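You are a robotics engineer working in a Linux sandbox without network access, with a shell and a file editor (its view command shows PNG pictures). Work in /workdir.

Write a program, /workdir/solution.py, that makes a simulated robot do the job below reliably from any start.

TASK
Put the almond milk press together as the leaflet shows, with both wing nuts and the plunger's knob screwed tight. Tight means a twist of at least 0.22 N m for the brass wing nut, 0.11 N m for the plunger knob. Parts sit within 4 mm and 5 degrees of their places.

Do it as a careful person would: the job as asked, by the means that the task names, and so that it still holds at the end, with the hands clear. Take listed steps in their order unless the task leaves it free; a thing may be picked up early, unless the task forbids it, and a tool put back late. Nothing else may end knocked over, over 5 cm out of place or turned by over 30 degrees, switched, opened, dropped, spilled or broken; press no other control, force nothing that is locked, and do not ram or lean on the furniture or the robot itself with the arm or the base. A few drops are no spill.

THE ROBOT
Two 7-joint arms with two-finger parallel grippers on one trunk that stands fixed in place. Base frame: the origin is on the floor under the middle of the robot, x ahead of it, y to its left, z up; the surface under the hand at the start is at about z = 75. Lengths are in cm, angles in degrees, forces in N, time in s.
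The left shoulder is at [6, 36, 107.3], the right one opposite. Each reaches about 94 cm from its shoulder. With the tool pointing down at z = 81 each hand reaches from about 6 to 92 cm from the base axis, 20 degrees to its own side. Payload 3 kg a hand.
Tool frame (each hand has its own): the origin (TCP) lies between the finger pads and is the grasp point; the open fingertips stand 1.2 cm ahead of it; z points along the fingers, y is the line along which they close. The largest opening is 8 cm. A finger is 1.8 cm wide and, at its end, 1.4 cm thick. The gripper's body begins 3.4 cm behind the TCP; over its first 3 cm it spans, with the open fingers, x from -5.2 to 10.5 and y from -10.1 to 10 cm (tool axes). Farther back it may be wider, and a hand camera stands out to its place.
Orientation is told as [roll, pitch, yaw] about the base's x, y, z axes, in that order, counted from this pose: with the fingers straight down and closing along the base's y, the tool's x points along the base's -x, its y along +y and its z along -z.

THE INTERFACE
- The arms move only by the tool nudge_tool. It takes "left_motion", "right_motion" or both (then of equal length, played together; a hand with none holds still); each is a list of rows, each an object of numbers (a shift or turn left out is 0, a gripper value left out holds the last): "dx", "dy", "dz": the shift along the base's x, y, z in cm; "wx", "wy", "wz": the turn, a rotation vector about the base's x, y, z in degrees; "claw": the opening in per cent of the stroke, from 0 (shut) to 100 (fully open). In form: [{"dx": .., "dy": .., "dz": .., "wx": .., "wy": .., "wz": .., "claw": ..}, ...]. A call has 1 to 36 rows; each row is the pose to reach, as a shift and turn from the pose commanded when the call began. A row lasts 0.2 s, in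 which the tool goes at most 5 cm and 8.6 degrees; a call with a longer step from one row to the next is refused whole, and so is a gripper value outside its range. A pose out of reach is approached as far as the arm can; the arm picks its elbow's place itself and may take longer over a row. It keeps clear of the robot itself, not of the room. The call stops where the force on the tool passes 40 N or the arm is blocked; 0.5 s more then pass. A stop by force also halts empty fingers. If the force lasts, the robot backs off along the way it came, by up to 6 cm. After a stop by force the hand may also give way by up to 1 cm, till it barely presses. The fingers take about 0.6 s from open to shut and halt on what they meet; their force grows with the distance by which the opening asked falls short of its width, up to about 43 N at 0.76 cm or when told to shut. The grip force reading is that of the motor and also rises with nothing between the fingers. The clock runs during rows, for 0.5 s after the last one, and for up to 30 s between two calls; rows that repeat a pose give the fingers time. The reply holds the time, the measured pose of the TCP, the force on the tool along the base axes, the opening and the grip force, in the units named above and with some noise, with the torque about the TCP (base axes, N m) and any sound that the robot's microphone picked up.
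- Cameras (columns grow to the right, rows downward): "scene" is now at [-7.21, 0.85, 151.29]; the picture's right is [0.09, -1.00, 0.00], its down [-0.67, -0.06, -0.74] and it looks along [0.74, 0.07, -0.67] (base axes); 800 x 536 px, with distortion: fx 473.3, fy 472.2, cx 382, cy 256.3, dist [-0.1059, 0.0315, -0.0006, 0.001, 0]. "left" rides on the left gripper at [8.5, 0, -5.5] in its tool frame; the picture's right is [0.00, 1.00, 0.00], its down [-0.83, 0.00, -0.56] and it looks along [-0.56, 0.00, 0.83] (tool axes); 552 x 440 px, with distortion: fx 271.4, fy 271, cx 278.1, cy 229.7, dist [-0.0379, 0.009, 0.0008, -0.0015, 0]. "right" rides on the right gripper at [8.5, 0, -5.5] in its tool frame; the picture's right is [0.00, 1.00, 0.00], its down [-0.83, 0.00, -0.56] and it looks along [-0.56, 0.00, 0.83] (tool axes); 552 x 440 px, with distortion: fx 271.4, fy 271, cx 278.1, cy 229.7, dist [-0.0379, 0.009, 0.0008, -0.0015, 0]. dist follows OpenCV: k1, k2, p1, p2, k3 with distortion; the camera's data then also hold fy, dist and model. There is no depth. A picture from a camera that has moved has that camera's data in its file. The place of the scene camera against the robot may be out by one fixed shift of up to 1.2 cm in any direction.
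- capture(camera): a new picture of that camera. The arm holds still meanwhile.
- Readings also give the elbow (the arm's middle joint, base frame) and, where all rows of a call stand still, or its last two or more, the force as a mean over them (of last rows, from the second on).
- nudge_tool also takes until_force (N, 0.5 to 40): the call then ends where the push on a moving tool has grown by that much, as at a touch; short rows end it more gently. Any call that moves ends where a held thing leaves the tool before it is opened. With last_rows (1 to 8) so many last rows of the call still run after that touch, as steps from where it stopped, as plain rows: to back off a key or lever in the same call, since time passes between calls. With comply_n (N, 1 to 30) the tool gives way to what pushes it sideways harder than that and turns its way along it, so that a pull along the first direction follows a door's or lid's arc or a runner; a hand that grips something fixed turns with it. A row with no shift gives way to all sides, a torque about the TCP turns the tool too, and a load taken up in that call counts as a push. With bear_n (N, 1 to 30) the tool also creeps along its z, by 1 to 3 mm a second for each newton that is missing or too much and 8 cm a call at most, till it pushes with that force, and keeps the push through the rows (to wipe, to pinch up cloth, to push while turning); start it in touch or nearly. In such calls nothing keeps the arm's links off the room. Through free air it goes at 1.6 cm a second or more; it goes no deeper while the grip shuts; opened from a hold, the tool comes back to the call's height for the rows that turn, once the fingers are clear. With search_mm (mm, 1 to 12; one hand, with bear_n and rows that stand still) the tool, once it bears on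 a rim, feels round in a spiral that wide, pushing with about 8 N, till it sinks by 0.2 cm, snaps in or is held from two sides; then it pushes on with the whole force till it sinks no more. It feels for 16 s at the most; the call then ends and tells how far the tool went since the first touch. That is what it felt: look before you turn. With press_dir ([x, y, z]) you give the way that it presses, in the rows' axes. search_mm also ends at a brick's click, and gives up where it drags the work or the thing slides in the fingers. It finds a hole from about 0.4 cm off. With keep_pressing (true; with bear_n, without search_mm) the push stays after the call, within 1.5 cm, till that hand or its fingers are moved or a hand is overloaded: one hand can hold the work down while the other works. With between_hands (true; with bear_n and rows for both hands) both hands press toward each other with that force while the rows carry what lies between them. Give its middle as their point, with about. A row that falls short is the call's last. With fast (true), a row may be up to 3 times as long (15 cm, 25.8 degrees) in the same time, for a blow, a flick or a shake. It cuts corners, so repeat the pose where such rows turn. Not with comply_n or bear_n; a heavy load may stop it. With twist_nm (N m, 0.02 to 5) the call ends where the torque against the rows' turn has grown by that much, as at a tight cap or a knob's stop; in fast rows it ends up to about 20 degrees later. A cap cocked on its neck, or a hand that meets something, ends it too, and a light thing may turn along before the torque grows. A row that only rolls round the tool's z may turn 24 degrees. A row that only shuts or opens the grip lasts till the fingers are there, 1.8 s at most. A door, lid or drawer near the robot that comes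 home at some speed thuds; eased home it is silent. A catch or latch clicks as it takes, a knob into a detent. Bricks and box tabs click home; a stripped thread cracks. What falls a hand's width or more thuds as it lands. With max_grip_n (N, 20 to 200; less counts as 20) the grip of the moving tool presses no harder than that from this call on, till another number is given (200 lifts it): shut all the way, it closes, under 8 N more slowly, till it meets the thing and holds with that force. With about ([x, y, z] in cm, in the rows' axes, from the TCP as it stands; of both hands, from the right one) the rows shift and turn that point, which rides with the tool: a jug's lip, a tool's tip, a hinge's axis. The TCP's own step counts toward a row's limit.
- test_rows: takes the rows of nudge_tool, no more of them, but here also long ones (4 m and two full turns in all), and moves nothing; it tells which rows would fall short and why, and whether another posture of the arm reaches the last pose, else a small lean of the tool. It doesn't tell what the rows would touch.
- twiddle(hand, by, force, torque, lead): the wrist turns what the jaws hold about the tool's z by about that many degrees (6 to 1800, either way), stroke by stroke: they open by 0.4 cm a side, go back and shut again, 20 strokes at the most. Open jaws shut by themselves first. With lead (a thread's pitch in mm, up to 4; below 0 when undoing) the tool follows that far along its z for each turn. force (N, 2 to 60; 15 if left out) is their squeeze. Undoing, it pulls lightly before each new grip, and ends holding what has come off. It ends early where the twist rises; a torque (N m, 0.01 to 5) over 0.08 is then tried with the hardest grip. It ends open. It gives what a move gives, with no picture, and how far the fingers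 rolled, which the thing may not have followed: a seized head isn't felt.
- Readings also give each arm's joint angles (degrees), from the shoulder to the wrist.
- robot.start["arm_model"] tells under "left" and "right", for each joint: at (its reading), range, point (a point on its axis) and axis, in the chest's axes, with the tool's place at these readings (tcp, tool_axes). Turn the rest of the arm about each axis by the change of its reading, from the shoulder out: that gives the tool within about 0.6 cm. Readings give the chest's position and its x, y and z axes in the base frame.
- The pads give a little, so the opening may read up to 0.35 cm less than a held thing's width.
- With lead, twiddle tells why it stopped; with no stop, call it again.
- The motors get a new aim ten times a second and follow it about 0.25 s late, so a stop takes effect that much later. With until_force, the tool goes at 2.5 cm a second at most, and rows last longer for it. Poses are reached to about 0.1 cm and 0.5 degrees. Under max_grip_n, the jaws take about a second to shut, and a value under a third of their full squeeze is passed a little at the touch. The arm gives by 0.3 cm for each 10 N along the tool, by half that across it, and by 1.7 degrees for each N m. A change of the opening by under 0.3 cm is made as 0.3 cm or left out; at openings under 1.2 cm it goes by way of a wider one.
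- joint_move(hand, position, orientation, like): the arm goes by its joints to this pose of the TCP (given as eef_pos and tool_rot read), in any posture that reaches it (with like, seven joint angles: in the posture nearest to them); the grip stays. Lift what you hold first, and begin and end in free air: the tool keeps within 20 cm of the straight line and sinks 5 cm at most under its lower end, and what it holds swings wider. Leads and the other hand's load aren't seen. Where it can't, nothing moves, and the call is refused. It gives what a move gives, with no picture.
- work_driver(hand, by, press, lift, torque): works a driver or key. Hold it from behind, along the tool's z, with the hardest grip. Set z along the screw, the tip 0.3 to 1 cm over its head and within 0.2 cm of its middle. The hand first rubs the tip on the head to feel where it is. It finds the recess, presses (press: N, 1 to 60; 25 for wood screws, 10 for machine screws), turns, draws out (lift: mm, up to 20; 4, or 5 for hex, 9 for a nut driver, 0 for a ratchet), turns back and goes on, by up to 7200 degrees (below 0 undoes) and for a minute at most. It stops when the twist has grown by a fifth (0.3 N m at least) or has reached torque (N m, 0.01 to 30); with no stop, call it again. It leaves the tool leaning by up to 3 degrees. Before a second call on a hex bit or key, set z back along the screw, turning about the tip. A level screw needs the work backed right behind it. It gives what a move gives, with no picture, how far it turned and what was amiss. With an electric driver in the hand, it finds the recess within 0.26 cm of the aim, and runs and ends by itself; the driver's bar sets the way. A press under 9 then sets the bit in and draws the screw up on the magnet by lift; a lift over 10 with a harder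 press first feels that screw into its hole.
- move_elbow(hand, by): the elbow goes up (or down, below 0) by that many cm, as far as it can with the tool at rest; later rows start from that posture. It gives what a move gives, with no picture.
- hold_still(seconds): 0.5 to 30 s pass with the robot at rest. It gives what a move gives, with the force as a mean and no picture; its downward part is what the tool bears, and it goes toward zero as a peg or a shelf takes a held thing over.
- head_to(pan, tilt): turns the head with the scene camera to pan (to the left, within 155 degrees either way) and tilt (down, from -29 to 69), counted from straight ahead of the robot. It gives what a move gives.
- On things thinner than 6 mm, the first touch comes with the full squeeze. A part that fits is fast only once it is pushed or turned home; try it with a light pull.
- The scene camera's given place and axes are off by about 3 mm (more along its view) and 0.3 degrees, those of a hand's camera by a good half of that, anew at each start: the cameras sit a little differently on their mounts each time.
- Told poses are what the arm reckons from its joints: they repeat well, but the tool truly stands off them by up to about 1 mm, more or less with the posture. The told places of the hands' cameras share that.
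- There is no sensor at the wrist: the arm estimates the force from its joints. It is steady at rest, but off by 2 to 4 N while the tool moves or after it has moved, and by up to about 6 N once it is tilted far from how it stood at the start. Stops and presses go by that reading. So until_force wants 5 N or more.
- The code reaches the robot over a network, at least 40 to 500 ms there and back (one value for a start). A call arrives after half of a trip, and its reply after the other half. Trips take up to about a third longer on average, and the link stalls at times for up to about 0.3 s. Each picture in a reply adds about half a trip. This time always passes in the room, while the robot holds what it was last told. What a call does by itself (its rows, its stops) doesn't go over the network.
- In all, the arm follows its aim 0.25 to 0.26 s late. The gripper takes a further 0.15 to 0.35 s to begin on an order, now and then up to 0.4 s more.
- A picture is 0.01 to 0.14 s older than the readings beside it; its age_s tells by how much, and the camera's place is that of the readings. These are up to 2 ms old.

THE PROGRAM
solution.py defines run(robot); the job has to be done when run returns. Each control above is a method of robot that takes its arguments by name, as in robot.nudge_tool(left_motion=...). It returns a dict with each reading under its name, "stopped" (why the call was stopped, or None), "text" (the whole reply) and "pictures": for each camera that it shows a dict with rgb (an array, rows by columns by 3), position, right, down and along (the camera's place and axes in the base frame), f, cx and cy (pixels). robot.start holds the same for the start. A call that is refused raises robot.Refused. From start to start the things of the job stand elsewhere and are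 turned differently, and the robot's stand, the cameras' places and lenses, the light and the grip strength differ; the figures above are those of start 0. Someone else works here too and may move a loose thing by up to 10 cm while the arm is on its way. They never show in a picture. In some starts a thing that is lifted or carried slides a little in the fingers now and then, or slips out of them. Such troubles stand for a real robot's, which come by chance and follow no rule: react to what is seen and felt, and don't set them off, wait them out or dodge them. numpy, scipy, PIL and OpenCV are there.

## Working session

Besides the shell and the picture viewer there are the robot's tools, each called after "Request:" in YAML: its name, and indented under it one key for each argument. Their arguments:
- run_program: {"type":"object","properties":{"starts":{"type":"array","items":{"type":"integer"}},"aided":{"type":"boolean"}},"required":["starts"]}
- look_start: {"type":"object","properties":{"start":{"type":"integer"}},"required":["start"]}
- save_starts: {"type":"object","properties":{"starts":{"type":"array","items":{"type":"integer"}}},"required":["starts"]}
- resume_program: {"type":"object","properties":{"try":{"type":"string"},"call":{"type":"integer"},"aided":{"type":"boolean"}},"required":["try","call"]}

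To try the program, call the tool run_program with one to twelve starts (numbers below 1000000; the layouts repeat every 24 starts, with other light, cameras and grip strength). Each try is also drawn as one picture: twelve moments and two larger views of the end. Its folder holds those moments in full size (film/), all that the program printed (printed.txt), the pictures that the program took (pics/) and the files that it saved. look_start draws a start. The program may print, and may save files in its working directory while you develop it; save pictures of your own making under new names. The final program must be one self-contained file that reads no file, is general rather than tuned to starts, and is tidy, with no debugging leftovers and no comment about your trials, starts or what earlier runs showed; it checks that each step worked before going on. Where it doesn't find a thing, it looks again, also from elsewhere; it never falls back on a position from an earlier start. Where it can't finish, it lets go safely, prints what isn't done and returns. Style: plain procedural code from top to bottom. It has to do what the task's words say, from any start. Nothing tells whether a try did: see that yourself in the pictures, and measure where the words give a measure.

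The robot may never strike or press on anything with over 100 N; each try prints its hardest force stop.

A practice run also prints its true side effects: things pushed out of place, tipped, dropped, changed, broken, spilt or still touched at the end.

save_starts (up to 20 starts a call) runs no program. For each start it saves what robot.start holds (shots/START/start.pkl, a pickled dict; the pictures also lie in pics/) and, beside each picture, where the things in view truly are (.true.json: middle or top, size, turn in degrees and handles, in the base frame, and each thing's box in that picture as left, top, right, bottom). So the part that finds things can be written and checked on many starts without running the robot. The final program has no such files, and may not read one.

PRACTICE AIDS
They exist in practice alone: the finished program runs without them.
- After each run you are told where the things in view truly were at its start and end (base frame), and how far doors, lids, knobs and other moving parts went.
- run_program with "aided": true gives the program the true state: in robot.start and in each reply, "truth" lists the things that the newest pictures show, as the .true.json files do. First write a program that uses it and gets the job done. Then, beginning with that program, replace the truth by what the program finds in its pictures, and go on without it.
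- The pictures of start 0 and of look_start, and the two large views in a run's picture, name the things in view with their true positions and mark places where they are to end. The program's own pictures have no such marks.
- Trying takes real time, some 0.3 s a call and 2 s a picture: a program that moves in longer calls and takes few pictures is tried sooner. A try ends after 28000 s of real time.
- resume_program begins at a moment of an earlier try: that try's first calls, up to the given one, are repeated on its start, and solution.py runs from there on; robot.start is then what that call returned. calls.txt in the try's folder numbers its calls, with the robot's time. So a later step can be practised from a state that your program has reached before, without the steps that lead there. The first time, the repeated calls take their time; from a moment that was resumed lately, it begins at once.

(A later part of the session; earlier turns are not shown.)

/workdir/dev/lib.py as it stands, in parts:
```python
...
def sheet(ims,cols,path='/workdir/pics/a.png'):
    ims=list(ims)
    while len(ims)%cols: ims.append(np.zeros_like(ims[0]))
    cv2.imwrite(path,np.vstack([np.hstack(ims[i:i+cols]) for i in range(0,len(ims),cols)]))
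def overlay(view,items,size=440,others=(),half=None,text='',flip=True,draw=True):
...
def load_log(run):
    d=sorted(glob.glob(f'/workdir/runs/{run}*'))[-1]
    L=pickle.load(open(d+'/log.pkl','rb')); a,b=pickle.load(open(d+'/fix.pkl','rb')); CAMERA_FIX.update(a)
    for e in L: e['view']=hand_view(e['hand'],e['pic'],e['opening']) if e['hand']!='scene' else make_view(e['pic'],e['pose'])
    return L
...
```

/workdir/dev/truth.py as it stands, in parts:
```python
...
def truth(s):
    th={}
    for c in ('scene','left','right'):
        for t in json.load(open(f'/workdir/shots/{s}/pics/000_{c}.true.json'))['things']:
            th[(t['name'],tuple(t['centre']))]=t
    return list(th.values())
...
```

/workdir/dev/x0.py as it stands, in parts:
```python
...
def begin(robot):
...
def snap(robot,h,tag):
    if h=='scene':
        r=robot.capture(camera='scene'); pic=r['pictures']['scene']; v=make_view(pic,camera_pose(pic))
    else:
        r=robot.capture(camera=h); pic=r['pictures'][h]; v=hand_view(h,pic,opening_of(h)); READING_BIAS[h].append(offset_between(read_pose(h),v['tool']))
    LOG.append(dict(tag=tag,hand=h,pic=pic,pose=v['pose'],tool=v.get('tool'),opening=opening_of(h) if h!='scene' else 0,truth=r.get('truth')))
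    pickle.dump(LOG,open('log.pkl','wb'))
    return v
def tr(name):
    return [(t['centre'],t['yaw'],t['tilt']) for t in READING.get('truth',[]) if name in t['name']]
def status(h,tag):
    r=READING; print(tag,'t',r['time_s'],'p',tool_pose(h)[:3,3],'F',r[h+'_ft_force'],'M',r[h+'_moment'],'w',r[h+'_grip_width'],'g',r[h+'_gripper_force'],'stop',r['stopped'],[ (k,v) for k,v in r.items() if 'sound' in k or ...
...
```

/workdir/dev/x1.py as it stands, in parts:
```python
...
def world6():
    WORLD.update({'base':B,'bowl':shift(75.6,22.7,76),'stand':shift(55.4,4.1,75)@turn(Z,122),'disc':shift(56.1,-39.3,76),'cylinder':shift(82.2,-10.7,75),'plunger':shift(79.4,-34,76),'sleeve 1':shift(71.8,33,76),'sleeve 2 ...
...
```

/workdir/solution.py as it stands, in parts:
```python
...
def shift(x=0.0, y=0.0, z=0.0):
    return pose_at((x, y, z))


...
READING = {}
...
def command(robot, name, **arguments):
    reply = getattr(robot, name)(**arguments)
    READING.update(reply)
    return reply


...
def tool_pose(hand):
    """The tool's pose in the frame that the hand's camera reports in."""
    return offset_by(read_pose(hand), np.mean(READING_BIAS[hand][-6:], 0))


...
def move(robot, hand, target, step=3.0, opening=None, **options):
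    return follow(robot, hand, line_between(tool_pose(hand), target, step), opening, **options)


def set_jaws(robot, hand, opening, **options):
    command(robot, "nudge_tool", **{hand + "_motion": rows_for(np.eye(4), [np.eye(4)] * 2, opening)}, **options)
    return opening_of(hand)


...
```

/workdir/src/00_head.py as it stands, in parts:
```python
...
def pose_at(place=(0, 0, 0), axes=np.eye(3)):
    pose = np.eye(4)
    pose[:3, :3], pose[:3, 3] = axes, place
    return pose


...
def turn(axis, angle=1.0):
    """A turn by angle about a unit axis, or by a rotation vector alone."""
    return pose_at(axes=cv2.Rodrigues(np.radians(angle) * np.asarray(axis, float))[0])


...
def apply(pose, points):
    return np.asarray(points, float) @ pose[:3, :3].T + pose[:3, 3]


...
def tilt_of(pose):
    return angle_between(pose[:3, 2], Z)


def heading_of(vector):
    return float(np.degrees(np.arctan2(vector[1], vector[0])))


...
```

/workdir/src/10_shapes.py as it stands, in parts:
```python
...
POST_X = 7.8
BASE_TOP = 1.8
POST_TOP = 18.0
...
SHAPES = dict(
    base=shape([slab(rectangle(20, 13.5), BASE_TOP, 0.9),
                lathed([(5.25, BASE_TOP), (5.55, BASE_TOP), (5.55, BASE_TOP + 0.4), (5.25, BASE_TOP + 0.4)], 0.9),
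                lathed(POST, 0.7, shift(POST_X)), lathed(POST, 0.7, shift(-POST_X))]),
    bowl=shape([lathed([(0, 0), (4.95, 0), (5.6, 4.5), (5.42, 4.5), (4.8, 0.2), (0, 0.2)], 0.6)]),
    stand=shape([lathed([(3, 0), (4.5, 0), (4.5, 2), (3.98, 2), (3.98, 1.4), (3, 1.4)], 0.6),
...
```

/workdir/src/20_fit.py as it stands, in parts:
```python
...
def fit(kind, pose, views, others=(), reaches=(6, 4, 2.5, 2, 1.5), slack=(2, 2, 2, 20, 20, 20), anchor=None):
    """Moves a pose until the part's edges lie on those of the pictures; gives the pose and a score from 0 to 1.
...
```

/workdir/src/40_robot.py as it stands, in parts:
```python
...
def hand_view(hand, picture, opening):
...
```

```bash
cd /workdir && cat src/40_robot.py src/50_plan.py
```

```text
# ---------------------------------------------------------------- driving the robot

CAMERA_MOUNT = shift(8.5, 0, -5.5) @ turn(Y, -34.24) @ turn(Z, 90)
PAD_EDGES = [((0.96, 4.15, 0.91), (0.96, 4.8, 0.91)), ((0.96, 4.883, 0.8), (0.96, 4.883, -0.35)),
             ((0.76, 4.8, -0.556), (-0.54, 4.8, -0.556)), ((-0.49, 4.15, -0.725), (-0.49, 4.65, -0.725))]
SHAPES["pads"] = dict(shape([], [edge_rows(spread(np.multiply(a, mirror), np.multiply(b, mirror), 0.07),
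                                           unit(np.subtract(b, a) * mirror), X, X, True)
                                 for a, b in PAD_EDGES for mirror in ((1, 1, 1), (1, -1, 1))]),
                      middle=CAMERA_MOUNT[:3, 3], radius=0)

# The latest readings, and what has been measured about the cameras and the pose readings.
READING = {}
CAMERA_FIX = {}
READING_BIAS = {}


def command(robot, name, **arguments):
    reply = getattr(robot, name)(**arguments)
    READING.update(reply)
    return reply


def read_pose(hand):
    axes = Rotation.from_euler("xyz", READING[hand + "_tool_rot"], degrees=True).as_matrix()
    return pose_at(READING[hand + "_eef_pos"], axes) @ DOWN


def offset_between(a, b):
    return np.r_[b[:3, 3] - a[:3, 3], turn_between(a, b)]


def offset_by(pose, offset):
    return shift(*offset[:3]) @ turned_about(pose, turn(offset[3:]), pose[:3, 3])


def tool_pose(hand):
    """The tool's pose in the frame that the hand's camera reports in."""
    return offset_by(read_pose(hand), np.mean(READING_BIAS[hand][-6:], 0))


def opening_of(hand):
    return READING[hand + "_grip_width"]


def camera_pose(picture):
    axes = np.array([picture["right"], picture["down"], picture["along"]], float).T
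    return pose_at(picture["position"], Rotation.from_matrix(axes).as_matrix())


def calibrate_hand_camera(hand, picture):
    """Finds how the camera sits on its mount from where it sees the open fingers' pads."""
    view = make_view(picture, CAMERA_MOUNT)
    tries = [fit("pads", pose_at(start), [view], slack=(0.3, 0.3, 0.3, 0.17, 0.17, 0.17), anchor=np.eye(4))
             for start in 0.2 * np.r_[np.eye(3), -np.eye(3)]]
    pads, score = max(tries, key=lambda result: result[1])
    CAMERA_FIX[hand] = inverse(pads) @ CAMERA_MOUNT
    return score


def hand_view(hand, picture, opening):
    tool = camera_pose(picture) @ inverse(CAMERA_MOUNT)
    view = dict(make_view(picture, tool @ CAMERA_FIX[hand]), tool=tool)
    pad = itertools.product((-0.95, 0.95), (-0.05, 1.5), (-0.65, 1.25))
    stem = itertools.product((-1.1, 1.1), (0.6, 2.6), (-3.4, -2.0))
    neck = itertools.product((-1.0, 1.0), (0.8, 1.5), (-0.6,))
    for block in (np.array(list(pad)), np.array([*stem, *neck])):
        for side in (1, -1):
            corners = to_pixels(view, apply(tool, (block + (0, opening / 2, 0)) * (1, side, 1)))
            cv2.fillConvexPoly(view["free"], cv2.convexHull(corners.astype(np.int32)), 0)
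    view["free"] = cv2.erode(view["free"], np.ones((3, 3), np.uint8))
    return view


def look(robot, hand):
    picture = robot.capture(camera=hand)["pictures"][hand]
    view = hand_view(hand, picture, opening_of(hand))
    READING_BIAS[hand].append(offset_between(read_pose(hand), view["tool"]))
    return view


def line_between(a, b, step=3.0, turn_step=7.0, wind=0):
    """Poses from a (left out) to b; wind adds whole turns about the tool's z."""
    swing = aligning(a[:3, 2], b[:3, 2])
    roll = turn_between(np.eye(4), inverse(swing @ a) @ b)[2] + 360 * wind
    swing = turn_between(np.eye(4), swing)
    travel = b[:3, 3] - a[:3, 3]
    count = int(np.ceil(max(np.linalg.norm(travel) / step, np.hypot(np.linalg.norm(swing), roll) / turn_step, 1)))
    return [pose_at(a[:3, 3] + part * travel, (turn(swing, part) @ a @ turn(Z, roll * part))[:3, :3])
            for part in np.arange(1, count + 1) / count]


def rows_for(start, poses, opening=None):
    rows = [dict(zip(("dx", "dy", "dz", "wx", "wy", "wz"), map(float, offset_between(start, pose)))) for pose in poses]
    if opening is not None:
        rows = [dict(row, claw=float(np.clip(100 * opening / FULL_OPENING, 0, 100))) for row in rows]
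    return rows


def follow(robot, hand, poses, opening=None, **options):
    """Plays a path; gives the reason if it was stopped."""
    start = tool_pose(hand)
    for first in range(0, len(poses), 22):
        piece = poses[first:first + 22]
        stopped = command(robot, "nudge_tool", **{hand + "_motion": rows_for(start, piece, opening)}, **options)["stopped"]
        if stopped:
            return stopped
        start = piece[-1]
    return None


def move(robot, hand, target, step=3.0, opening=None, **options):
    return follow(robot, hand, line_between(tool_pose(hand), target, step), opening, **options)


def set_jaws(robot, hand, opening, **options):
    command(robot, "nudge_tool", **{hand + "_motion": rows_for(np.eye(4), [np.eye(4)] * 2, opening)}, **options)
    return opening_of(hand)


# ---------------------------------------------------------------- planning grasps and routes

TABLE = 75.0
SWEEP = (0, 1.2, 3, 5.5, 9, 13, 17)

# The pose of each thing that has been found, by name; a name begins with the thing's kind.
WORLD = {}


def kind_of(name):
    return name.split()[0]


def gaps_to_world(centres, radii, skip=()):
    """How far each ball is from the table and from all known things."""
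    radii = np.broadcast_to(radii, centres.shape[:-1])
    gaps = centres[..., 2] - TABLE - radii
    for name, pose in WORLD.items():
        form = SHAPES[kind_of(name)]
        near = np.linalg.norm(centres - apply(pose, form["middle"]), axis=-1) - radii < form["radius"] + 3
        if name not in skip and near.any():
            gaps[near] = np.minimum(gaps[near], distance_to(kind_of(name), pose, centres[near]) - radii[near])
    return gaps


def pose_costs(hand, poses, opening, rise, skip=()):
    """The cost of coming down to each tool pose from rise above it; infinite where it can't be done."""
    effort = np.maximum(strain(hand, poses), strain(hand, shift(z=rise) @ poses))
    local = hand_balls(opening)
    lowest = (poses[:, 2, :3] @ local[:, :3].T + poses[:, 2, 3:] - local[:, 3]).min(1)
    costs = np.full(len(poses), np.inf)
    able = np.flatnonzero((effort < 1) & (lowest > TABLE + 0.08))
    fingers = 2 * len(FINGER)
    room = np.full(len(poses), 3.0)
    for height in SWEEP:
        if len(able):
            gaps = gaps_to_world(*arm_balls(hand, shift(z=height) @ poses[able], opening), skip)
            room[able] = np.minimum(room[able], gaps[:, fingers:].min(1))
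            able = able[(gaps[:, :fingers].min(1) > 0.08) & (room[able] > 0.3)]
    costs[able] = 2 * effort[able] ** 2 + 0.25 * (3 - room[able]) ** 2
    return costs


def grasps(point, closing, pointing, width, opening, leans, cost=0.0):
    """Tool poses in a part's frame that have the pads' middle at point, leaning about the closing line."""
    found = []
    for side, lean in itertools.product((1, -1), leans):
        across, ahead = side * unit(np.array(closing, float)), unit(np.array(pointing, float))
        pose = pose_at(point, np.array([np.cross(across, ahead), across, ahead]).T) @ turn(Y, lean) @ shift(z=-0.35)
        found.append(dict(pose=pose, width=width, opening=opening, lean=lean, cost=cost + (min(abs(lean), 45) / 25) ** 2))
    return found


LEANS = (0, -12, 12, -24, 24, -36, 36)
ANY_LEAN = range(-180, 180, 6)
GRASPS = dict(
    bowl=grasps((5.41, 0, 3.8), (1, 0, -0.144), (-0.144, 0, -1), 0.18, 2.4, LEANS),
    stand=grasps((0, 0, 1.15), Y, -Z, 0.8, 2.0, LEANS[:3]) + grasps((0, 0, 1.55), Y, -Z, 0.8, 2.0, LEANS[:5], 1),
    disc=grasps((0, 0, 1.3), Y, -Z, 1.3, 3.0, LEANS[:1]) + grasps((0, 0, 1.5), Y, -Z, 1.3, 3.0, LEANS[1:]),
    cylinder=grasps((3.76, 0, 6.65), X, -Z, 0.25, 2.4, LEANS),
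    plunger=grasps((0, 0, 14.3), Y, -Z, 1.0, 3.0, LEANS + (-48, 48)),
    sleeve=grasps((0, 0, 11.95), Y, -Z, 1.7, 3.6, LEANS + (-48, 48)),
    crossbar=grasps((3.7, 0, 1.1), Y, -Z, 3.6, 5.4, LEANS[:1]) + grasps((3.7, 0, 1.3), Y, -Z, 3.6, 5.4, LEANS[1:]),
    nut=grasps((0, 0, 1.6), X, -Z, 3.7, 5.2, ANY_LEAN),
    knob=grasps((0, 0, 2.6), X, -Z, 4.0, 5.8, ANY_LEAN),
)
ANY_TURN = np.array([turn(Z, angle) for angle in range(0, 360, 15)])
HALF_TURN = ANY_TURN[::12]


def look_alikes(kind):
    """The turns that leave a part looking the same."""
    return HALF_TURN if kind in ("stand", "crossbar", "nut", "base") else ANY_TURN


def best_tool_poses(hand, name, pose, turns, options, rise):
    """For each grasp, the best tool pose on a part at pose (in any of the turns), and its cost."""
    before = WORLD.get(name)
    WORLD[name] = pose
    tools = np.array([pose @ turns @ grasp["pose"] for grasp in options])
    costs = pose_costs(hand, tools.reshape(-1, 4, 4), options[0]["opening"], rise).reshape(tools.shape[:2])
    WORLD[name] = before
    best = np.arange(len(options)), costs.argmin(1)
    return tools[best], costs[best]


def within_reach(hand, poses):
    """The poses, drawn toward the shoulder as far as the arm needs."""
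    poses = np.array(poses)
    for _ in range(3):
        arm = posture(hand, poses)
        back = unit(((6, 36 * SIDE[hand], 0) - arm["wrist"]) * (1, 1, 0))
        poses[:, :3, 3] += back * np.maximum(arm["span"] - 71.3, 0)[:, None]
    return poses


def outline_points(kind):
    edges = SHAPES[kind]["edges"]
    return edges[np.linspace(0, len(edges) - 1, 120).astype(int), :3]


def at_height(pose, height):
    return shift(z=height - pose[2, 3]) @ pose


def route(hand, start, goal, opening, load=None):
    """A path up from start, across and down to goal, with as much room as can be had.

    load is the name of a held part and its pose in the tool's frame.
    """
    cargo = apply(load[1], outline_points(kind_of(load[0]))) if load else np.zeros((0, 3))
    skip = [load[0]] if load else []
    points = np.vstack([hand_balls(opening)[:, :3], cargo])
    hang = max(pose[2, 3] - apply(pose, points)[:, 2].min() for pose in (start, goal))
    floor = max(start[2, 3], goal[2, 3])
    heights = sorted({max(floor, TABLE + height + hang) for height in (0, 10, 16, 21, 26, 31)})
    if np.linalg.norm(goal[:2, 3] - start[:2, 3]) > 12:
        heights = [height for height in heights if height - hang > TABLE + 20] + heights[::-1]
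    best = (-np.inf, None)
    for back, height, wind in itertools.product((0, 12, 24), heights, (0, 1, -1)):
        corners = [start, at_height(start, height), at_height(goal, height), goal]
        if back:
            corners[2:2] = [shift(-back) @ corners[1], shift(-back) @ corners[2]]
        legs = [line_between(a, b, wind=wind * (index == len(corners) // 2 - 1))
                for index, (a, b) in enumerate(zip(corners, corners[1:]))]
        path = within_reach(hand, [start] + sum(legs, []))
        if np.abs(np.diff(posture(hand, path)["roll"])).max() > 90:
            continue
        room = gaps_to_world(*arm_balls(hand, path, opening), skip).min(1)
        if load:
            room = np.minimum(room, gaps_to_world(carried(path, cargo), 0.0, skip).min(1))
        # Straight above its ends the path needs no more room than was asked of the ends themselves.
        aside = np.min([np.linalg.norm(path[:, :2, 3] - end[:2, 3], axis=1)
                        + [np.linalg.norm(turn_between(end, pose)) / 8 for pose in path] for end in (start, goal)], 0)
        spare = np.min(room - np.minimum(aside - 0.5, 2.5)) - 3 * max(0, strain(hand, path).max() - 1.1)
        if spare > best[0]:
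            best = (spare, path[1:])
        if spare >= 0:
            break
    return best
```

```bash
cd /workdir && cat dev/build.sh dev/lib.py dev/x0.py dev/x1.py dev/truth.py; cat runs/008_start6/calls.txt | tail -30
```

```text
#!/bin/bash
# build.sh [extra file]: concatenates the sources (and a trial script) into solution.py
cat /workdir/src/*.py "$@" > /workdir/solution.py
import glob,pickle,json,sys,time
for f in sorted(glob.glob('/workdir/src/*.py')): exec(compile(open(f).read(),f,'exec'))
np.set_printoptions(suppress=True,precision=3,linewidth=160)
def told_pose(pic):
    A=np.array([pic['right'],pic['down'],pic['along']],float).T
    return pose_at(pic['position'],Rotation.from_matrix(A).as_matrix())
def sheet(ims,cols,path='/workdir/pics/a.png'):
    ims=list(ims)
    while len(ims)%cols: ims.append(np.zeros_like(ims[0]))
    cv2.imwrite(path,np.vstack([np.hstack(ims[i:i+cols]) for i in range(0,len(ims),cols)]))
def overlay(view,items,size=440,others=(),half=None,text='',flip=True,draw=True):
    pts=np.vstack([to_pixels(view,apply(p,SHAPES[k]['edges'][::3,:3])) for k,p in items[:1]])
    c=(pts.min(0)+pts.max(0))/2; half=half or max(12,(pts.max(0)-pts.min(0)).max()*0.6)
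    s=size/(2*half)*(-1 if flip and view['rgb'].shape[1]<700 else 1)
    M=np.array([[s,0,size/2-s*c[0]],[0,s,size/2-s*c[1]]])
    im=cv2.warpAffine(np.ascontiguousarray(view['rgb'][...,::-1]),M,(size,size),flags=cv2.INTER_CUBIC)
    for k,p in items if draw else ():
        e=seen_edges(k,p,view,others)
        if not len(e): continue
        sup=edge_support(view,p,e)
        for u,q in zip((to_pixels(view,apply(p,e[:,:3]))-c)*s+size/2,sup):
            cv2.circle(im,(int(u[0]*16),int(u[1]*16)),18,(0,255,0) if q>.5 else (0,0,255),-1,cv2.LINE_AA,4)
    cv2.putText(im,text,(3,14),0,0.5,(255,0,0),1,cv2.LINE_AA)
    return im
def true_pose(kind,c,yaw=0,lying=False):
    R=turn(Z,yaw)@(turn(X,90) if lying else np.eye(4))
    return pose_at(c)@R@pose_at(-SHAPES[kind]['middle'])
def load_log(run):
    d=sorted(glob.glob(f'/workdir/runs/{run}*'))[-1]
    L=pickle.load(open(d+'/log.pkl','rb')); a,b=pickle.load(open(d+'/fix.pkl','rb')); CAMERA_FIX.update(a)
    for e in L: e['view']=hand_view(e['hand'],e['pic'],e['opening']) if e['hand']!='scene' else make_view(e['pic'],e['pose'])
    return L
def raw(e,size=None):
    im=np.ascontiguousarray(e['pic']['rgb'][::-1,::-1,::-1] if e['hand']!='scene' else e['pic']['rgb'][...,::-1])
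    im=cv2.resize(im,size or (552,440),interpolation=cv2.INTER_CUBIC); cv2.putText(im,e['tag'],(3,14),0,.5,(0,0,255),1); return im

import pickle
np.set_printoptions(suppress=True,precision=2,linewidth=160)
LOG=[]
def begin(robot):
    READING.update(robot.start)
    for h in HANDS:
        pic=robot.start['pictures'].get(h) if 'arm_model' in robot.start else None
        if pic is not None:
            print('calib',h,calibrate_hand_camera(h,pic),offset_between(CAMERA_MOUNT,CAMERA_FIX[h]))
            READING_BIAS[h]=[offset_between(read_pose(h),camera_pose(pic)@inverse(CAMERA_MOUNT))]
    if not CAMERA_FIX:
        d=pickle.loads(FIXED); CAMERA_FIX.update(d[0]); READING_BIAS.update(d[1])
    pickle.dump((CAMERA_FIX,READING_BIAS),open('fix.pkl','wb'))
def snap(robot,h,tag):
    if h=='scene':
        r=robot.capture(camera='scene'); pic=r['pictures']['scene']; v=make_view(pic,camera_pose(pic))
    else:
        r=robot.capture(camera=h); pic=r['pictures'][h]; v=hand_view(h,pic,opening_of(h)); READING_BIAS[h].append(offset_between(read_pose(h),v['tool']))
    LOG.append(dict(tag=tag,hand=h,pic=pic,pose=v['pose'],tool=v.get('tool'),opening=opening_of(h) if h!='scene' else 0,truth=r.get('truth')))
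    pickle.dump(LOG,open('log.pkl','wb'))
    return v
def tr(name):
    return [(t['centre'],t['yaw'],t['tilt']) for t in READING.get('truth',[]) if name in t['name']]
def status(h,tag):
    r=READING; print(tag,'t',r['time_s'],'p',tool_pose(h)[:3,3],'F',r[h+'_ft_force'],'M',r[h+'_moment'],'w',r[h+'_grip_width'],'g',r[h+'_gripper_force'],'stop',r['stopped'],[ (k,v) for k,v in r.items() if 'sound' in k or 'heard' in k])
def down(p,yaw=0,lean=0,roll=0):
    return pose_at(p)@turn(Z,yaw)@turn(X,roll)@turn(Y,lean)@DOWN
def at_z(T,z):
    T=T.copy(); T[2,3]=z; return T
def over(robot,h,T,z=100,opening=None):
    a=tool_pose(h); up=at_z(a,max(z,a[2,3])); b=at_z(T,z)
    ra,rb=posture(h,np.array([up,b]))['roll']
    best=None
    for w in (0,1,-1):
        path=line_between(up,b,wind=w); rr=posture(h,np.array([up]+path))['roll']
        if np.abs(np.diff(rr)).max()<60: best=path; break
    s=follow(robot,h,(line_between(a,up) if up[2,3]>a[2,3]+.3 else [])+best,opening)
    if s: print('STOP',s)
def exact(robot,h,T,step=2):
    move(robot,h,T,step)
    for _ in range(2):
        e=offset_between(tool_pose(h),T)
        if np.linalg.norm(e[:3])<.04 and np.linalg.norm(e[3:])<.2: break
        move(robot,h,T)
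    return offset_between(tool_pose(h),T)
def pick(robot,h,T,opening,tag,z=100):
    over(robot,h,T,z,opening); move(robot,h,shift(z=5)@T); snap(robot,h,tag+' pre')
    print('err',exact(robot,h,T)); set_jaws(robot,h,0); status(h,tag+' gripped')
    move(robot,h,shift(z=4)@T,1); status(h,tag+' lifted'); snap(robot,h,tag+' held')
def put(robot,h,T,opening,tag,hover=2,z=100,extra=.5):
    over(robot,h,T,z); print('err',exact(robot,h,shift(z=hover)@T)); snap(robot,h,tag+' hover'); status(h,tag+' hover')
    move(robot,h,shift(z=-extra)@T,.5,until_force=6); status(h,tag+' down'); print('   short by',tool_pose(h)[2,3]-T[2,3])
    set_jaws(robot,h,opening); move(robot,h,shift(z=5)@tool_pose(h),1.5); snap(robot,h,tag+' placed')
def travel(robot,h,T,opening=None,load=None):
    spare,path=route(h,tool_pose(h),T,opening or opening_of(h),load)
    if spare<0: print('tight route',spare)
    P=[tool_pose(h)]
    for p in path: P+=line_between(P[-1],p,4.5,8)
    s=follow(robot,h,P[1:],opening)
    if s: print('STOP',s)
def park(robot,h): travel(robot,h,down((40,52*SIDE[h],108)))
def transfer(robot,name,goal,rise,turns=ANY_TURN,hands=HANDS,extra=.5):
    k=kind_of(name); opts=GRASPS[k]; best=(np.inf,)
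    for h in hands:
        a,ca=best_tool_poses(h,name,WORLD[name],look_alikes(k),opts,5)
        b,cb=best_tool_poses(h,name,goal,turns,opts,rise)
        c=ca+cb+[g['cost'] for g in opts]; i=c.argmin()
        if c[i]<best[0]: best=(c[i],h,opts[i],a[i],b[i])
    c,h,g,a,b=best; print('==',name,h,'cost',c,'lean',g['lean'],rpy(a),rpy(b))
    other='left' if h=='right' else 'right'
    if abs(tool_pose(other)[1,3])<50: park(robot,other)
    travel(robot,h,shift(z=5)@a,g['opening']); snap(robot,h,name+' pre')
    print('err',exact(robot,h,a)); set_jaws(robot,h,0); status(h,name+' gripped')
    move(robot,h,shift(z=4)@a,1); status(h,name+' lifted'); snap(robot,h,name+' held')
    travel(robot,h,shift(z=rise)@b,None,(name,inverse(g['pose'])))
    print('err',exact(robot,h,shift(z=rise)@b)); snap(robot,h,name+' hover'); status(h,name+' hover')
    move(robot,h,shift(z=-extra)@b,.5,until_force=6); status(h,name+' down'); print('   short by',tool_pose(h)[2,3]-b[2,3])
    set_jaws(robot,h,g['opening']); move(robot,h,shift(z=6)@tool_pose(h),1.5); snap(robot,h,name+' placed')
    WORLD[name]=b@inverse(g['pose'])
    print([(t['name'],t['centre'],t['tilt']) for t in READING['truth'] if abs(t['centre'][0]-70)<3 and abs(t['centre'][1])<10])
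def rpy(T): return Rotation.from_matrix((T@DOWN)[:3,:3]).as_euler('xyz',degrees=True).round()
B=shift(70,0,75)@turn(Z,-90)
def world6():
    WORLD.update({'base':B,'bowl':shift(75.6,22.7,76),'stand':shift(55.4,4.1,75)@turn(Z,122),'disc':shift(56.1,-39.3,76),'cylinder':shift(82.2,-10.7,75),'plunger':shift(79.4,-34,76),'sleeve 1':shift(71.8,33,76),'sleeve 2':shift(68.3,-30,76),'crossbar':shift(68.8,40.5,76),'knob':shift(68.5,-39.7,76),'board 1':shift(68.8,29.5,75)@turn(Z,90),'board 2':shift(68.8,-29.5,75)@turn(Z,90)})
def run(robot):
    begin(robot); world6()
    park(robot,'left'); park(robot,'right')
    snap(robot,'scene','start')
    transfer(robot,'bowl',B@shift(z=1.8),1.5)
    transfer(robot,'stand',B@shift(z=2.0),5)
    transfer(robot,'disc',B@shift(z=3.4),3.5)
    transfer(robot,'cylinder',B@shift(z=3.6),3.5)
    transfer(robot,'plunger',B@shift(z=3.6),8.5,extra=.5)
    transfer(robot,'sleeve 2',B@shift(POST_X,0,1.8+1.0),16.2,extra=0)
    transfer(robot,'sleeve 1',B@shift(-POST_X,0,1.8+1.0),16.2,extra=0)
    WORLD['sleeve 1'][2,3]=WORLD['sleeve 2'][2,3]=76.8
    transfer(robot,'crossbar',B@shift(0,0,14.6),8.5,HALF_TURN)
    park(robot,'left'); park(robot,'right')
    snap(robot,'scene','end')
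    travel(robot,'left',down((56,3,100),0,-15)); snap(robot,'left','all')
import json,glob,pickle,sys
def truth(s):
    th={}
    for c in ('scene','left','right'):
        for t in json.load(open(f'/workdir/shots/{s}/pics/000_{c}.true.json'))['things']:
            th[(t['name'],tuple(t['centre']))]=t
    return list(th.values())
if __name__=='__main__':
    allt={}
    for s in range(24):
        for t in truth(s): allt.setdefault(t['name'],[]).append((s,t))
    for n,l in allt.items():
        print(n, l[0][1]['size'])
        print('; '.join(f"{s}:{t['centre'][0]},{t['centre'][1]},{t['centre'][2]} y{t['yaw']:.0f} t{t['tilt']}"+(' SZ%s'%t['size'] if t['size']!=l[0][1]['size'] else '') for s,t in l))
127 191.0 s capture
128 196.1 s nudge_tool
129 198.9 s nudge_tool
130 200.1 s nudge_tool
131 201.5 s nudge_tool
132 201.6 s capture
133 206.5 s nudge_tool
134 206.6 s capture
135 207.8 s nudge_tool
136 208.6 s nudge_tool
137 209.4 s nudge_tool
138 211.0 s nudge_tool
139 212.4 s nudge_tool
140 212.5 s capture
141 217.6 s nudge_tool
142 218.6 s nudge_tool
143 219.4 s nudge_tool
144 220.2 s nudge_tool
145 221.0 s nudge_tool
146 221.1 s capture
147 224.9 s nudge_tool
148 226.1 s nudge_tool
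149 227.5 s nudge_tool
150 227.6 s capture
151 232.8 s nudge_tool
152 234.2 s nudge_tool
153 235.4 s nudge_tool
154 235.5 s capture
155 240.6 s nudge_tool
156 240.7 s capture
```

```bash
cd /workdir && tail -20 runs/008_start6/printed.txt; ls runs/008_start6 runs/008_start6/film; python3 - <<'E'
import sys; sys.path.insert(0,'dev')
from truth import *
for t in truth(6): print(t)
E
```

```text
   short by -0.006884574065310289
[('press base', [70.0, 0.0, 84.0], 0), ('milk bowl', [70.0, 0.0, 79.4], 0), ('white sieve stand', [70.1, 0.1, 78.6], 0), ('sieve disc', [70.1, 0.0, 79.6], 0), ('perforated cylinder', [70.0, 0.1, 82.7], 0), ('plunger', [70.1, 0.0, 87.4], 0), ('black spacer sleeve', [70.0, -7.7, 83.6], 0)]
== sleeve 1 left cost 1.1980843507644339 lean 0 [0. 0. 0.] [  0.   0. -90.]
err [-0.05 -0.1  -0.   -0.11  0.05  0.22]
sleeve 1 gripped t 182.4 p [71.85 33.11 88.3 ] F [-0.5, -0.1, 0.9] M [0.08, -0.1, -0.06] w 1.69 g 34.9 stop None []
sleeve 1 lifted t 183.8 p [71.71 32.91 92.32] F [-0.4, -0.7, -0.7] M [0.06, -0.03, -0.25] w 1.69 g 34.8 stop None []
err [-0.03  0.   -0.02  0.1  -0.15  0.23]
sleeve 1 hover t 190.9 p [ 70.03   7.8  106.33] F [0.0, -0.7, 0.9] M [0.16, 0.02, -0.15] w 1.69 g 34.8 stop None []
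sleeve 1 down t 198.9 p [69.92  7.74 90.13] F [1.3, -1.1, 0.8] M [0.1, -0.02, 0.03] w 1.69 g 34.5 stop None []
   short by 0.029966342481841934
[('press base', [70.0, 0.0, 84.0], 0), ('milk bowl', [70.0, 0.0, 79.4], 0), ('white sieve stand', [70.1, 0.1, 78.6], 0), ('sieve disc', [70.1, 0.0, 79.6], 0), ('perforated cylinder', [70.0, 0.1, 82.7], 0), ('plunger', [70.1, 0.0, 87.4], 0), ('black spacer sleeve', [70.1, 7.8, 83.6], 0), ('black spacer sleeve', [70.0, -7.7, 83.6], 0)]
== crossbar left cost 1.2207610474275423 lean 0 [0. 0. 0.] [  0.   0. -90.]
err [-0.04 -0.   -0.04  0.01 -0.12  0.23]
crossbar gripped t 211.0 p [72.55 40.5  77.48] F [0.3, -0.3, 0.1] M [0.16, -0.24, -0.22] w 3.55 g 34.3 stop None []
crossbar lifted t 212.4 p [72.43 40.55 81.49] F [1.8, 0.6, -1.3] M [0.03, 0.09, -0.23] w 3.55 g 35.5 stop None []
err [-0.01  0.03 -0.   -0.19  0.16  0.32]
crossbar hover t 221.0 p [70.   -3.72 99.56] F [1.2, -2.3, -0.9] M [0.25, 0.03, -0.07] w 3.55 g 34.4 stop None []
crossbar down t 224.9 p [69.97 -3.69 93.08] F [0.6, 1.5, 0.4] M [-0.3, 0.08, 0.1] w 3.55 g 34.8 stop stopped in row 16 (left hand): the force on the tool changed by as much as was asked; the commanded pose now lies on the row's line, as far along as the tool got []
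   short by 2.0273474235150672
[('press base', [70.0, 0.0, 84.0], 0), ('milk bowl', [70.0, 0.0, 79.4], 0), ('white sieve stand', [70.1, 0.1, 78.6], 0), ('sieve disc', [70.1, 0.0, 79.6], 0), ('perforated cylinder', [70.0, 0.1, 82.7], 0), ('plunger', [70.1, 0.0, 87.4], 0), ('walnut crossbar', [70.1, 0.1, 92.4], 0), ('black spacer sleeve', [70.1, 7.8, 83.6], 0), ('black spacer sleeve', [70.0, -7.7, 83.6], 0)]
runs/008_start6:
calls.txt
film
film.png
fix.pkl
log.pkl
pics
printed.txt
solution.py

runs/008_start6/film:
00_0s.png
01_14s.png
02_32s.png
03_51s.png
04_73s.png
05_91s.png
06_109s.png
07_130s.png
08_154s.png
09_182s.png
10_218s.png
11_241s.png
{'name': 'press base', 'centre': [70.0, 0.0, 84.0], 'size': [20.0, 13.5, 18.0], 'yaw': -90.0, 'tilt': 0, 'foot_top_z': [75.0, 93.0], 'box': [374, 224, 569, 345]}
{'name': 'milk bowl', 'centre': [75.6, 22.7, 78.2], 'size': [11.2, 11.2, 4.5], 'yaw': -90.0, 'tilt': 0, 'foot_top_z': [76.0, 80.5], 'box': [535, 271, 569, 332]}
{'name': 'white sieve stand', 'centre': [55.4, 4.1, 76.0], 'size': [9.0, 9.0, 2.0], 'yaw': 122.0, 'tilt': 0, 'foot_top_z': [75.0, 77.0], 'box': [478, 136, 569, 211]}
{'name': 'sieve disc', 'centre': [56.1, -39.3, 76.8], 'size': [7.7, 7.7, 1.6], 'yaw': 148.0, 'tilt': 0, 'foot_top_z': [76.0, 77.6], 'box': [139, 147, 204, 207]}
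{'name': 'perforated cylinder', 'centre': [82.2, -10.7, 78.7], 'size': [7.8, 7.8, 7.4], 'yaw': -5.0, 'tilt': 0, 'foot_top_z': [75.0, 82.4], 'box': [341, 296, 390, 362]}
{'name': 'plunger', 'centre': [79.4, -34.0, 84.4], 'size': [7.0, 7.0, 16.8], 'yaw': -44.0, 'tilt': 0, 'foot_top_z': [76.0, 92.8], 'box': [209, 291, 240, 415]}
{'name': 'walnut crossbar', 'centre': [68.8, 40.5, 76.8], 'size': [19.6, 3.6, 1.6], 'yaw': 0.0, 'tilt': 0, 'foot_top_z': [76.0, 77.6]}
{'name': 'black spacer sleeve', 'centre': [71.8, 33.0, 82.4], 'size': [1.7, 1.7, 12.8], 'yaw': -90.0, 'tilt': 0, 'foot_top_z': [76.0, 88.8]}
{'name': 'black spacer sleeve', 'centre': [68.3, -30.0, 82.4], 'size': [1.7, 1.7, 12.8], 'yaw': -90.0, 'tilt': 0, 'foot_top_z': [76.0, 88.8], 'box': [234, 250, 258, 335]}
{'name': 'plunger knob', 'centre': [68.5, -39.7, 77.8], 'size': [4.0, 4.0, 3.6], 'yaw': 23.0, 'tilt': 0, 'foot_top_z': [76.0, 79.6], 'box': [167, 250, 197, 280]}
{'name': 'brass wing nut', 'centre': [52.8, 38.8, 75.7], 'size': [3.7, 1.6, 2.1], 'yaw': -58.0, 'tilt': 122, 'foot_top_z': [74.5, 77.0]}
{'name': 'brass wing nut', 'centre': [51.3, -22.9, 75.8], 'size': [3.7, 1.6, 2.1], 'yaw': -74.0, 'tilt': 90, 'foot_top_z': [75.0, 76.6], 'box': [289, 125, 323, 150]}
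{'name': 'drying board', 'centre': [68.8, 29.5, 76.5], 'size': [28.0, 29.0, 3.0], 'yaw': -90.0, 'tilt': 0, 'foot_top_z': [75.0, 78.0], 'box': [502, 221, 569, 318]}
{'name': 'drying board', 'centre': [68.8, -29.5, 76.5], 'size': [28.0, 29.0, 3.0], 'yaw': -90.0, 'tilt': 0, 'foot_top_z': [75.0, 78.0], 'box': [135, 163, 366, 319]}
{'name': 'lid', 'centre': [98.5, 27.5, 84.9], 'size': [6.1, 6.1, 1.5], 'yaw': -75.0, 'tilt': 0, 'foot_top_z': [84.1, 85.6], 'box': [537, 396, 568, 418]}
{'name': 'press leaflet', 'centre': [99.1, -0.5, 88.3], 'size': [42.0, 19.3, 26.5], 'yaw': -89.0, 'tilt': 0, 'foot_top_z': [75.0, 101.5], 'box': [298, 333, 540, 447]}
```

View /workdir/start0/pics/000_scene.png

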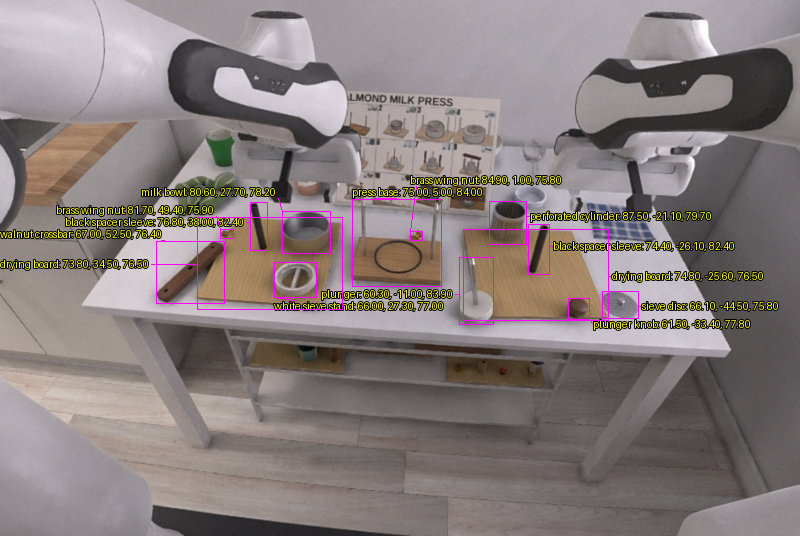

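```bash
cd /workdir && cat > dev/mk.sh <<'E'
#!/bin/bash
# mk.sh RUN files...: builds a trial that resumes with RUN's calibration
run=$1; shift
/workdir/dev/build.sh /workdir/dev/x0.py /workdir/dev/x1.py "$@"
python3 -c "
import glob
print('FIXED=',repr(open(sorted(glob.glob('/workdir/runs/$run*'))[-1]+'/fix.pkl','rb').read()))" >> /workdir/solution.py
E
chmod +x dev/mk.sh
sed -i 's/^BASE_TOP = 1.8/BASE_TOP = 2.2/' src/10_shapes.py
cat > dev/x2.py <<'E'
def still(h,n=1): return {h+'_motion':[dict(dx=0)]*n}
def run(robot):
    begin(robot); world6(); h='left'
    status(h,'begin')
    move(robot,h,shift(z=-2.2)@tool_pose(h),.3,until_force=12); status(h,'push12'); print(READING['text'][:900])
    command(robot,'hold_still',seconds=1); status(h,'still')
    if tool_pose(h)[2,3]>92:
        command(robot,'nudge_tool',**still(h,3),bear_n=12,search_mm=2,press_dir=[0,0,-1]); status(h,'search'); print(READING['text'][:900])
    command(robot,'hold_still',seconds=1); status(h,'still')
    set_jaws(robot,h,5.4); move(robot,h,shift(z=6)@tool_pose(h),1.5); snap(robot,h,'placed')
    print(tr('crossbar'),tr('base'))
E
dev/mk.sh 008 dev/x2.py
```

```text
(no output)
```

Request:
resume_program:
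  try: "008_start6"
  call: 147
  aided: true

```text
start 6: the program ran to its end; ended at 236 s after 7 calls; force stops 0; side effects: none; picture: runs/009_start6/film.png
truly, at the start (base frame, cm): press base middle [70.0, 0.0, 84.0], turned -90.0 degrees; milk bowl middle [75.6, 22.7, 78.2], turned -90.0 degrees; white sieve stand middle [55.4, 4.1, 76.0], turned 122.0 degrees; sieve disc middle [56.1, -39.3, 76.8], turned 148.0 degrees; perforated cylinder middle [82.2, -10.7, 78.7], turned -5.0 degrees; plunger middle [79.4, -34.0, 84.4], turned -44.0 degrees; walnut crossbar middle [68.8, 40.5, 76.8], turned 0.0 degrees; black spacer sleeve middle [71.8, 33.0, 82.4], turned -90.0 degrees; black spacer sleeve middle [68.3, -30.0, 82.4], turned -90.0 degrees; plunger knob middle [68.5, -39.7, 77.8], turned 23.0 degrees; brass wing nut middle [52.8, 38.8, 75.7], turned -58.0 degrees; brass wing nut middle [51.3, -22.9, 75.8], turned -74.0 degrees; drying board middle [68.8, 29.5, 76.5], turned -90.0 degrees; drying board middle [68.8, -29.5, 76.5], turned -90.0 degrees; lid middle [98.5, 27.5, 84.9], turned -75.0 degrees; press leaflet middle [99.1, -0.5, 88.3], turned -89.0 degrees
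truly, at the end (base frame, cm): press base middle [70.0, 0.0, 84.0], turned -90.0 degrees; milk bowl middle [70.0, 0.0, 79.4], turned -120.0 degrees; white sieve stand middle [70.1, 0.1, 78.6], turned 60.0 degrees; perforated cylinder middle [70.0, 0.1, 82.7], turned -36.0 degrees; plunger middle [70.1, 0.0, 87.4], turned -74.0 degrees; walnut crossbar middle [70.1, 0.1, 90.8], turned -90.0 degrees; black spacer sleeve middle [70.1, 7.8, 83.6], turned -180.0 degrees; black spacer sleeve middle [70.0, -7.7, 83.6], turned -120.0 degrees; plunger knob middle [68.5, -39.7, 77.8], turned 23.0 degrees; brass wing nut middle [52.8, 38.8, 75.7], turned -58.0 degrees; brass wing nut middle [51.3, -22.9, 75.8], turned -74.0 degrees; press leaflet middle [99.1, -0.5, 88.3], turned -89.0 degrees; drying board middle [68.8, -29.5, 76.5], turned -90.0 degrees; drying board middle [68.8, 29.5, 76.5], turned -90.0 degrees; lid middle [98.5, 27.5, 84.9], turned -75.0 degrees
.27, 0.1, 0.05] w 3.55 g 35.5 stop stopped in row 4 (left hand): the force on the tool changed by as much as was asked; the commanded pose now lies on the row's line, as far along as the tool got []
time_s: 226.3
left_eef_pos: [70.13, -3.72, 93.12]
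left_tool_rot: [0.1, -0.2, -89.7]
left_ft_force: [0.8, 1.9, 0.5]
left_moment: [-0.27, 0.1, 0.05]
left_grip_width: 3.55
left_gripper_force: 35.5
left_joint angles: [22.2, 46.9, 14.3, 70.1, -11.4, 64.2, -52.7]
left_elbow: [31.6, 23.39, 123.1]
right_eef_pos: [40.04, -51.86, 108.04]
right_tool_rot: [0.1, 0.0, 0.1]
right_ft_force: [1.9, -0.9, -1.2]
right_moment: [0.08, 0.31, -0.11]
right_grip_width: 3.59
right_gripper_force: 0.0
right_joint angles: [17.9, -39.8, -38.1, 146.6, -25.0, 68.7, -3.7]
right_elbow: [-6.88, -45.51, 135.69]
left joints allow a turn about the tool's z of: [170.0, -190.0]
chest position: [0.01, 0.02, 107.28]
chest axes: [[1.0, 0.0, 0.0], [0.0, 1.0, 0.0], [0.0, 0.0, 1.0]]
head pan, tilt: [-2.3, 44.0]
stopped in row 4 (left hand): the force on the tool changed by as much as was asked; the commanded pose now lies on the row'
still t 227.9 p [70.01 -3.72 93.05] F [0.7, 1.9, 0.4] M [-0.26, 0.11, 0.03] w 3.55 g 35.0 stop None []
search t 232.0 p [69.98 -3.74 91.44] F [-0.5, -1.0, -0.2] M [0.0, -0.12, 0.02] w 3.55 g 34.7 stop stopped in row 3 (left hand): it sank and bears again, or is held from two sides; the commanded pose is now the measured one []
time_s: 232.0
left_eef_pos: [70.11, -3.74, 91.51]
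left_tool_rot: [0.1, -0.2, -89.8]
left_ft_force: [-0.5, -1.0, -0.2]
left_mean force: [0.07, 1.52, 6.34]
left_moment: [0.0, -0.12, 0.02]
left_grip_width: 3.55
left_gripper_force: 34.7
left_joint angles: [22.3, 47.9, 14.1, 70.6, -11.7, 62.6, -52.5]
left_elbow: [31.9, 23.19, 122.49]
right_eef_pos: [40.05, -51.86, 108.04]
right_tool_rot: [0.1, 0.0, 0.1]
right_ft_force: [1.6, -1.8, -1.1]
right_mean force: [1.38, -1.54, -1.11]
right_moment: [0.22, 0.32, -0.09]
right_grip_width: 3.59
right_gripper_force: 0.0
right_joint angles: [17.9, -39.8, -38.0, 146.6, -25.0, 68.7, -3.7]
right_elbow: [-6.88, -45.51, 135.69]
left joints allow a turn about the tool's z of: [170.0, -190.0]
the left tool went since the first touch: [-0.01, -0.03, -1.61]
chest position: [0.02, 0.02, 107.28]
chest axes: [[1.0, 0.0, 0.0], [0.0, 1.0, 0.0], [0.0, 0.0, 1.0]]
head pan, 
still t 233.6 p [69.98 -3.74 91.44] F [-0.4, -0.5, 0.2] M [-0.09, -0.13, 0.01] w 3.55 g 35.1 stop None []
[([70.1, 0.1, 90.8], -90.0, 0)] [([70.0, 0.0, 84.0], -90.0, 0)]
```

```bash
cd /workdir && cat dev/t2.py; python3 - <<'E'
import pickle
S=pickle.load(open('runs/006_start6/shots.pkl','rb'))
print(type(S),len(S))
for s in S: print(s if isinstance(s,str) else ({k:(v if k not in('pic',) and not hasattr(v,'shape') and not isinstance(v,(dict,list)) else '.') for k,v in s.items()} if isinstance(s,dict) else [x if isinstance(x,str) else type(x).__name__ for x in s]))
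E
```

```text
from lib import *
MOUNT=pose_at((8.5,0,-5.5),np.array([[0,1,0],[-0.8268,0,-0.5626],[-0.5626,0,0.8268]]).T)
MOUNT[:3,:3]=Rotation.from_matrix(MOUNT[:3,:3]).as_matrix()
E_=np.array([[[.8,4.15,1.05],[.8,4.8,1.05]],[[.8,4.88,.9],[.8,4.88,-.35]],[[.6,4.8,-.55],[-.7,4.8,-.55]],[[-.65,4.15,-.5],[-.65,4.65,-.5]]])
free=[Z,Y,Y,Z]
def mk():
    rows=[]
    for a,b in E_:
        for s in (1,-1):
            m=np.array([1,s,1]); rows.append(edge_rows(spread(a*m,b*m,0.07),unit((b-a)*m),X,X,True))
    SHAPES['pads']=shape([],rows); SHAPES['pads']['middle']=MOUNT[:3,3]; SHAPES['pads']['radius']=0
    return np.concatenate([np.full(len(r),i//2) for i,r in enumerate(rows)])
def best(v):
    return max((fit('pads',pose_at(o),[v],reaches=(6,4,2.5,2,1.5),slack=(.3,.3,.3,.17,.17,.17),anchor=np.eye(4)) for o in np.r_[np.eye(3),-np.eye(3)]*.2),key=lambda r:r[1])
V=[]
for s in range(24):
    d=pickle.load(open(f'../shots/{s}/start.pkl','rb'))
    for h in HANDS: V.append(make_view(d['pictures'][h],MOUNT))
for it in range(5):
    ids=mk(); e=SHAPES['pads']['edges']; out=[]; res=[]
    for v in V:
        p,sc=best(v)
        out.append(np.r_[apply(p,MOUNT[:3,3])-MOUNT[:3,3],turn_between(np.eye(4),p),sc,p[:3,3]])
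        px,al,ac=edge_pixels(v,p,e); off,st=nearest_edges(v,px,al,ac,8)
        D=np.array([free[i] for i in ids])*np.c_[np.ones(len(e)),np.sign(e[:,1]),np.ones(len(e))]
        g=np.sum((to_pixels(v,apply(p,e[:,:3]+0.01*D))-px)*ac,1)/0.01
        res.append(off/g)
    out=np.array(out); res=np.array(res)
    print('mean',out.mean(0),'sd',out.std(0))
    for i in range(4):
        r=np.median(res[:,ids==i]); E_[i]+=r*free[i]; print(i,round(r,3),np.median(np.abs(res[:,ids==i]-r)).round(3),end=' | ')
    E_+=out[:,:3].mean(0)*[1,0,1]
    print()
print(E_); print(np.sort(out[:,6]))
ims=[]
for i in list(np.argsort(out[:,6])[:4])+[0,1]:
    p,sc=best(V[i])
    ims.append(overlay(V[i],[('pads',p)],700,half=160)[260:440])
sheet(ims,2)
<class 'list'> 20
['stand', 'left', 'dict', 'tuple']
['stand', 'left', 'dict', 'tuple']
['nut', 'left', 'dict', 'tuple']
['nut', 'left', 'dict', 'tuple']
['bar', 'left', 'dict', 'tuple']
['sleeve', 'left', 'dict', 'tuple']
['bowl', 'left', 'dict', 'tuple']
['post', 'left', 'dict', 'tuple']
['base', 'left', 'dict', 'tuple']
['nut2', 'right', 'dict', 'tuple']
['nut2', 'right', 'dict', 'tuple']
['disc', 'right', 'dict', 'tuple']
['knob', 'right', 'dict', 'tuple']
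['plunger', 'right', 'dict', 'tuple']
['plunger', 'right', 'dict', 'tuple']
['cyl', 'right', 'dict', 'tuple']
['hand', 'scene', 'dict', 'tuple']
['hand', 'scene', 'dict', 'tuple']
['hand', 'scene', 'dict', 'tuple']
['hand', 'scene', 'dict', 'tuple']
```

```bash
cd /workdir/dev && cat > t3.py <<'E'
from lib import *
L=load_log('008')
S=pickle.load(open('../runs/006_start6/shots.pkl','rb'))
V=[(s[0],hand_view(s[1],s[2],8.0)) for s in S if s[1]!='scene']
def best_fit(kind,c,views,starts):
    return max((fit(kind,p,views,reaches=(8,6,4,2.5,2,1.5),slack=(1,1,1,30,30,30)) for p in starts),key=lambda r:r[1])
ims=[]
for tag,c,yaw in (('nut',(52.8,38.8,75.7),-58),('nut2',(51.3,-22.9,75.8),-74)):
    vs=[v for t,v in V if t==tag]
    st=[pose_at(c)@turn(Z,yaw+d)@turn(X,t)@pose_at(-SHAPES['nut']['middle']) for d in (0,180) for t in (90,120)]
    p,sc=best_fit('nut',c,vs,st); print(tag,sc,apply(p,SHAPES['nut']['middle']),tilt_of(p),heading_of(p[:3,0]),p[:3,:3])
    for v in vs:
        ims+= [overlay(v,[('nut',p)],400,draw=False),overlay(v,[('nut',p)],400)]
vs=[v for t,v in V if t=='knob']
p,sc=fit('knob',shift(68.5,-39.7,76),vs,slack=(1,1,.01,.1,.1,.1)); print(p,sc)
ims+= [overlay(vs[0],[('knob',p)],400,draw=False),overlay(vs[0],[('knob',p)],400)]
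sheet(ims,4)
E
python3 t3.py
```

```text
nut 0.5569928553635437 [52.698 38.817 75.632] 122.69980076250549 -57.74258169375107 [[ 0.534 -0.452 -0.715]
 [-0.846 -0.297 -0.444]
 [-0.012  0.841 -0.54 ]]
nut2 0.5362914478729337 [ 51.274 -22.874  75.737] 92.21205207369489 -74.5985322178857 [[ 0.266 -0.042 -0.963]
 [-0.964  0.007 -0.266]
 [ 0.018  0.999 -0.039]]
[[  1.     -0.      0.     68.146]
 [  0.      1.     -0.    -39.719]
 [ -0.      0.      1.     76.   ]
 [  0.      0.      0.      1.   ]] 0.5292762836998136
```

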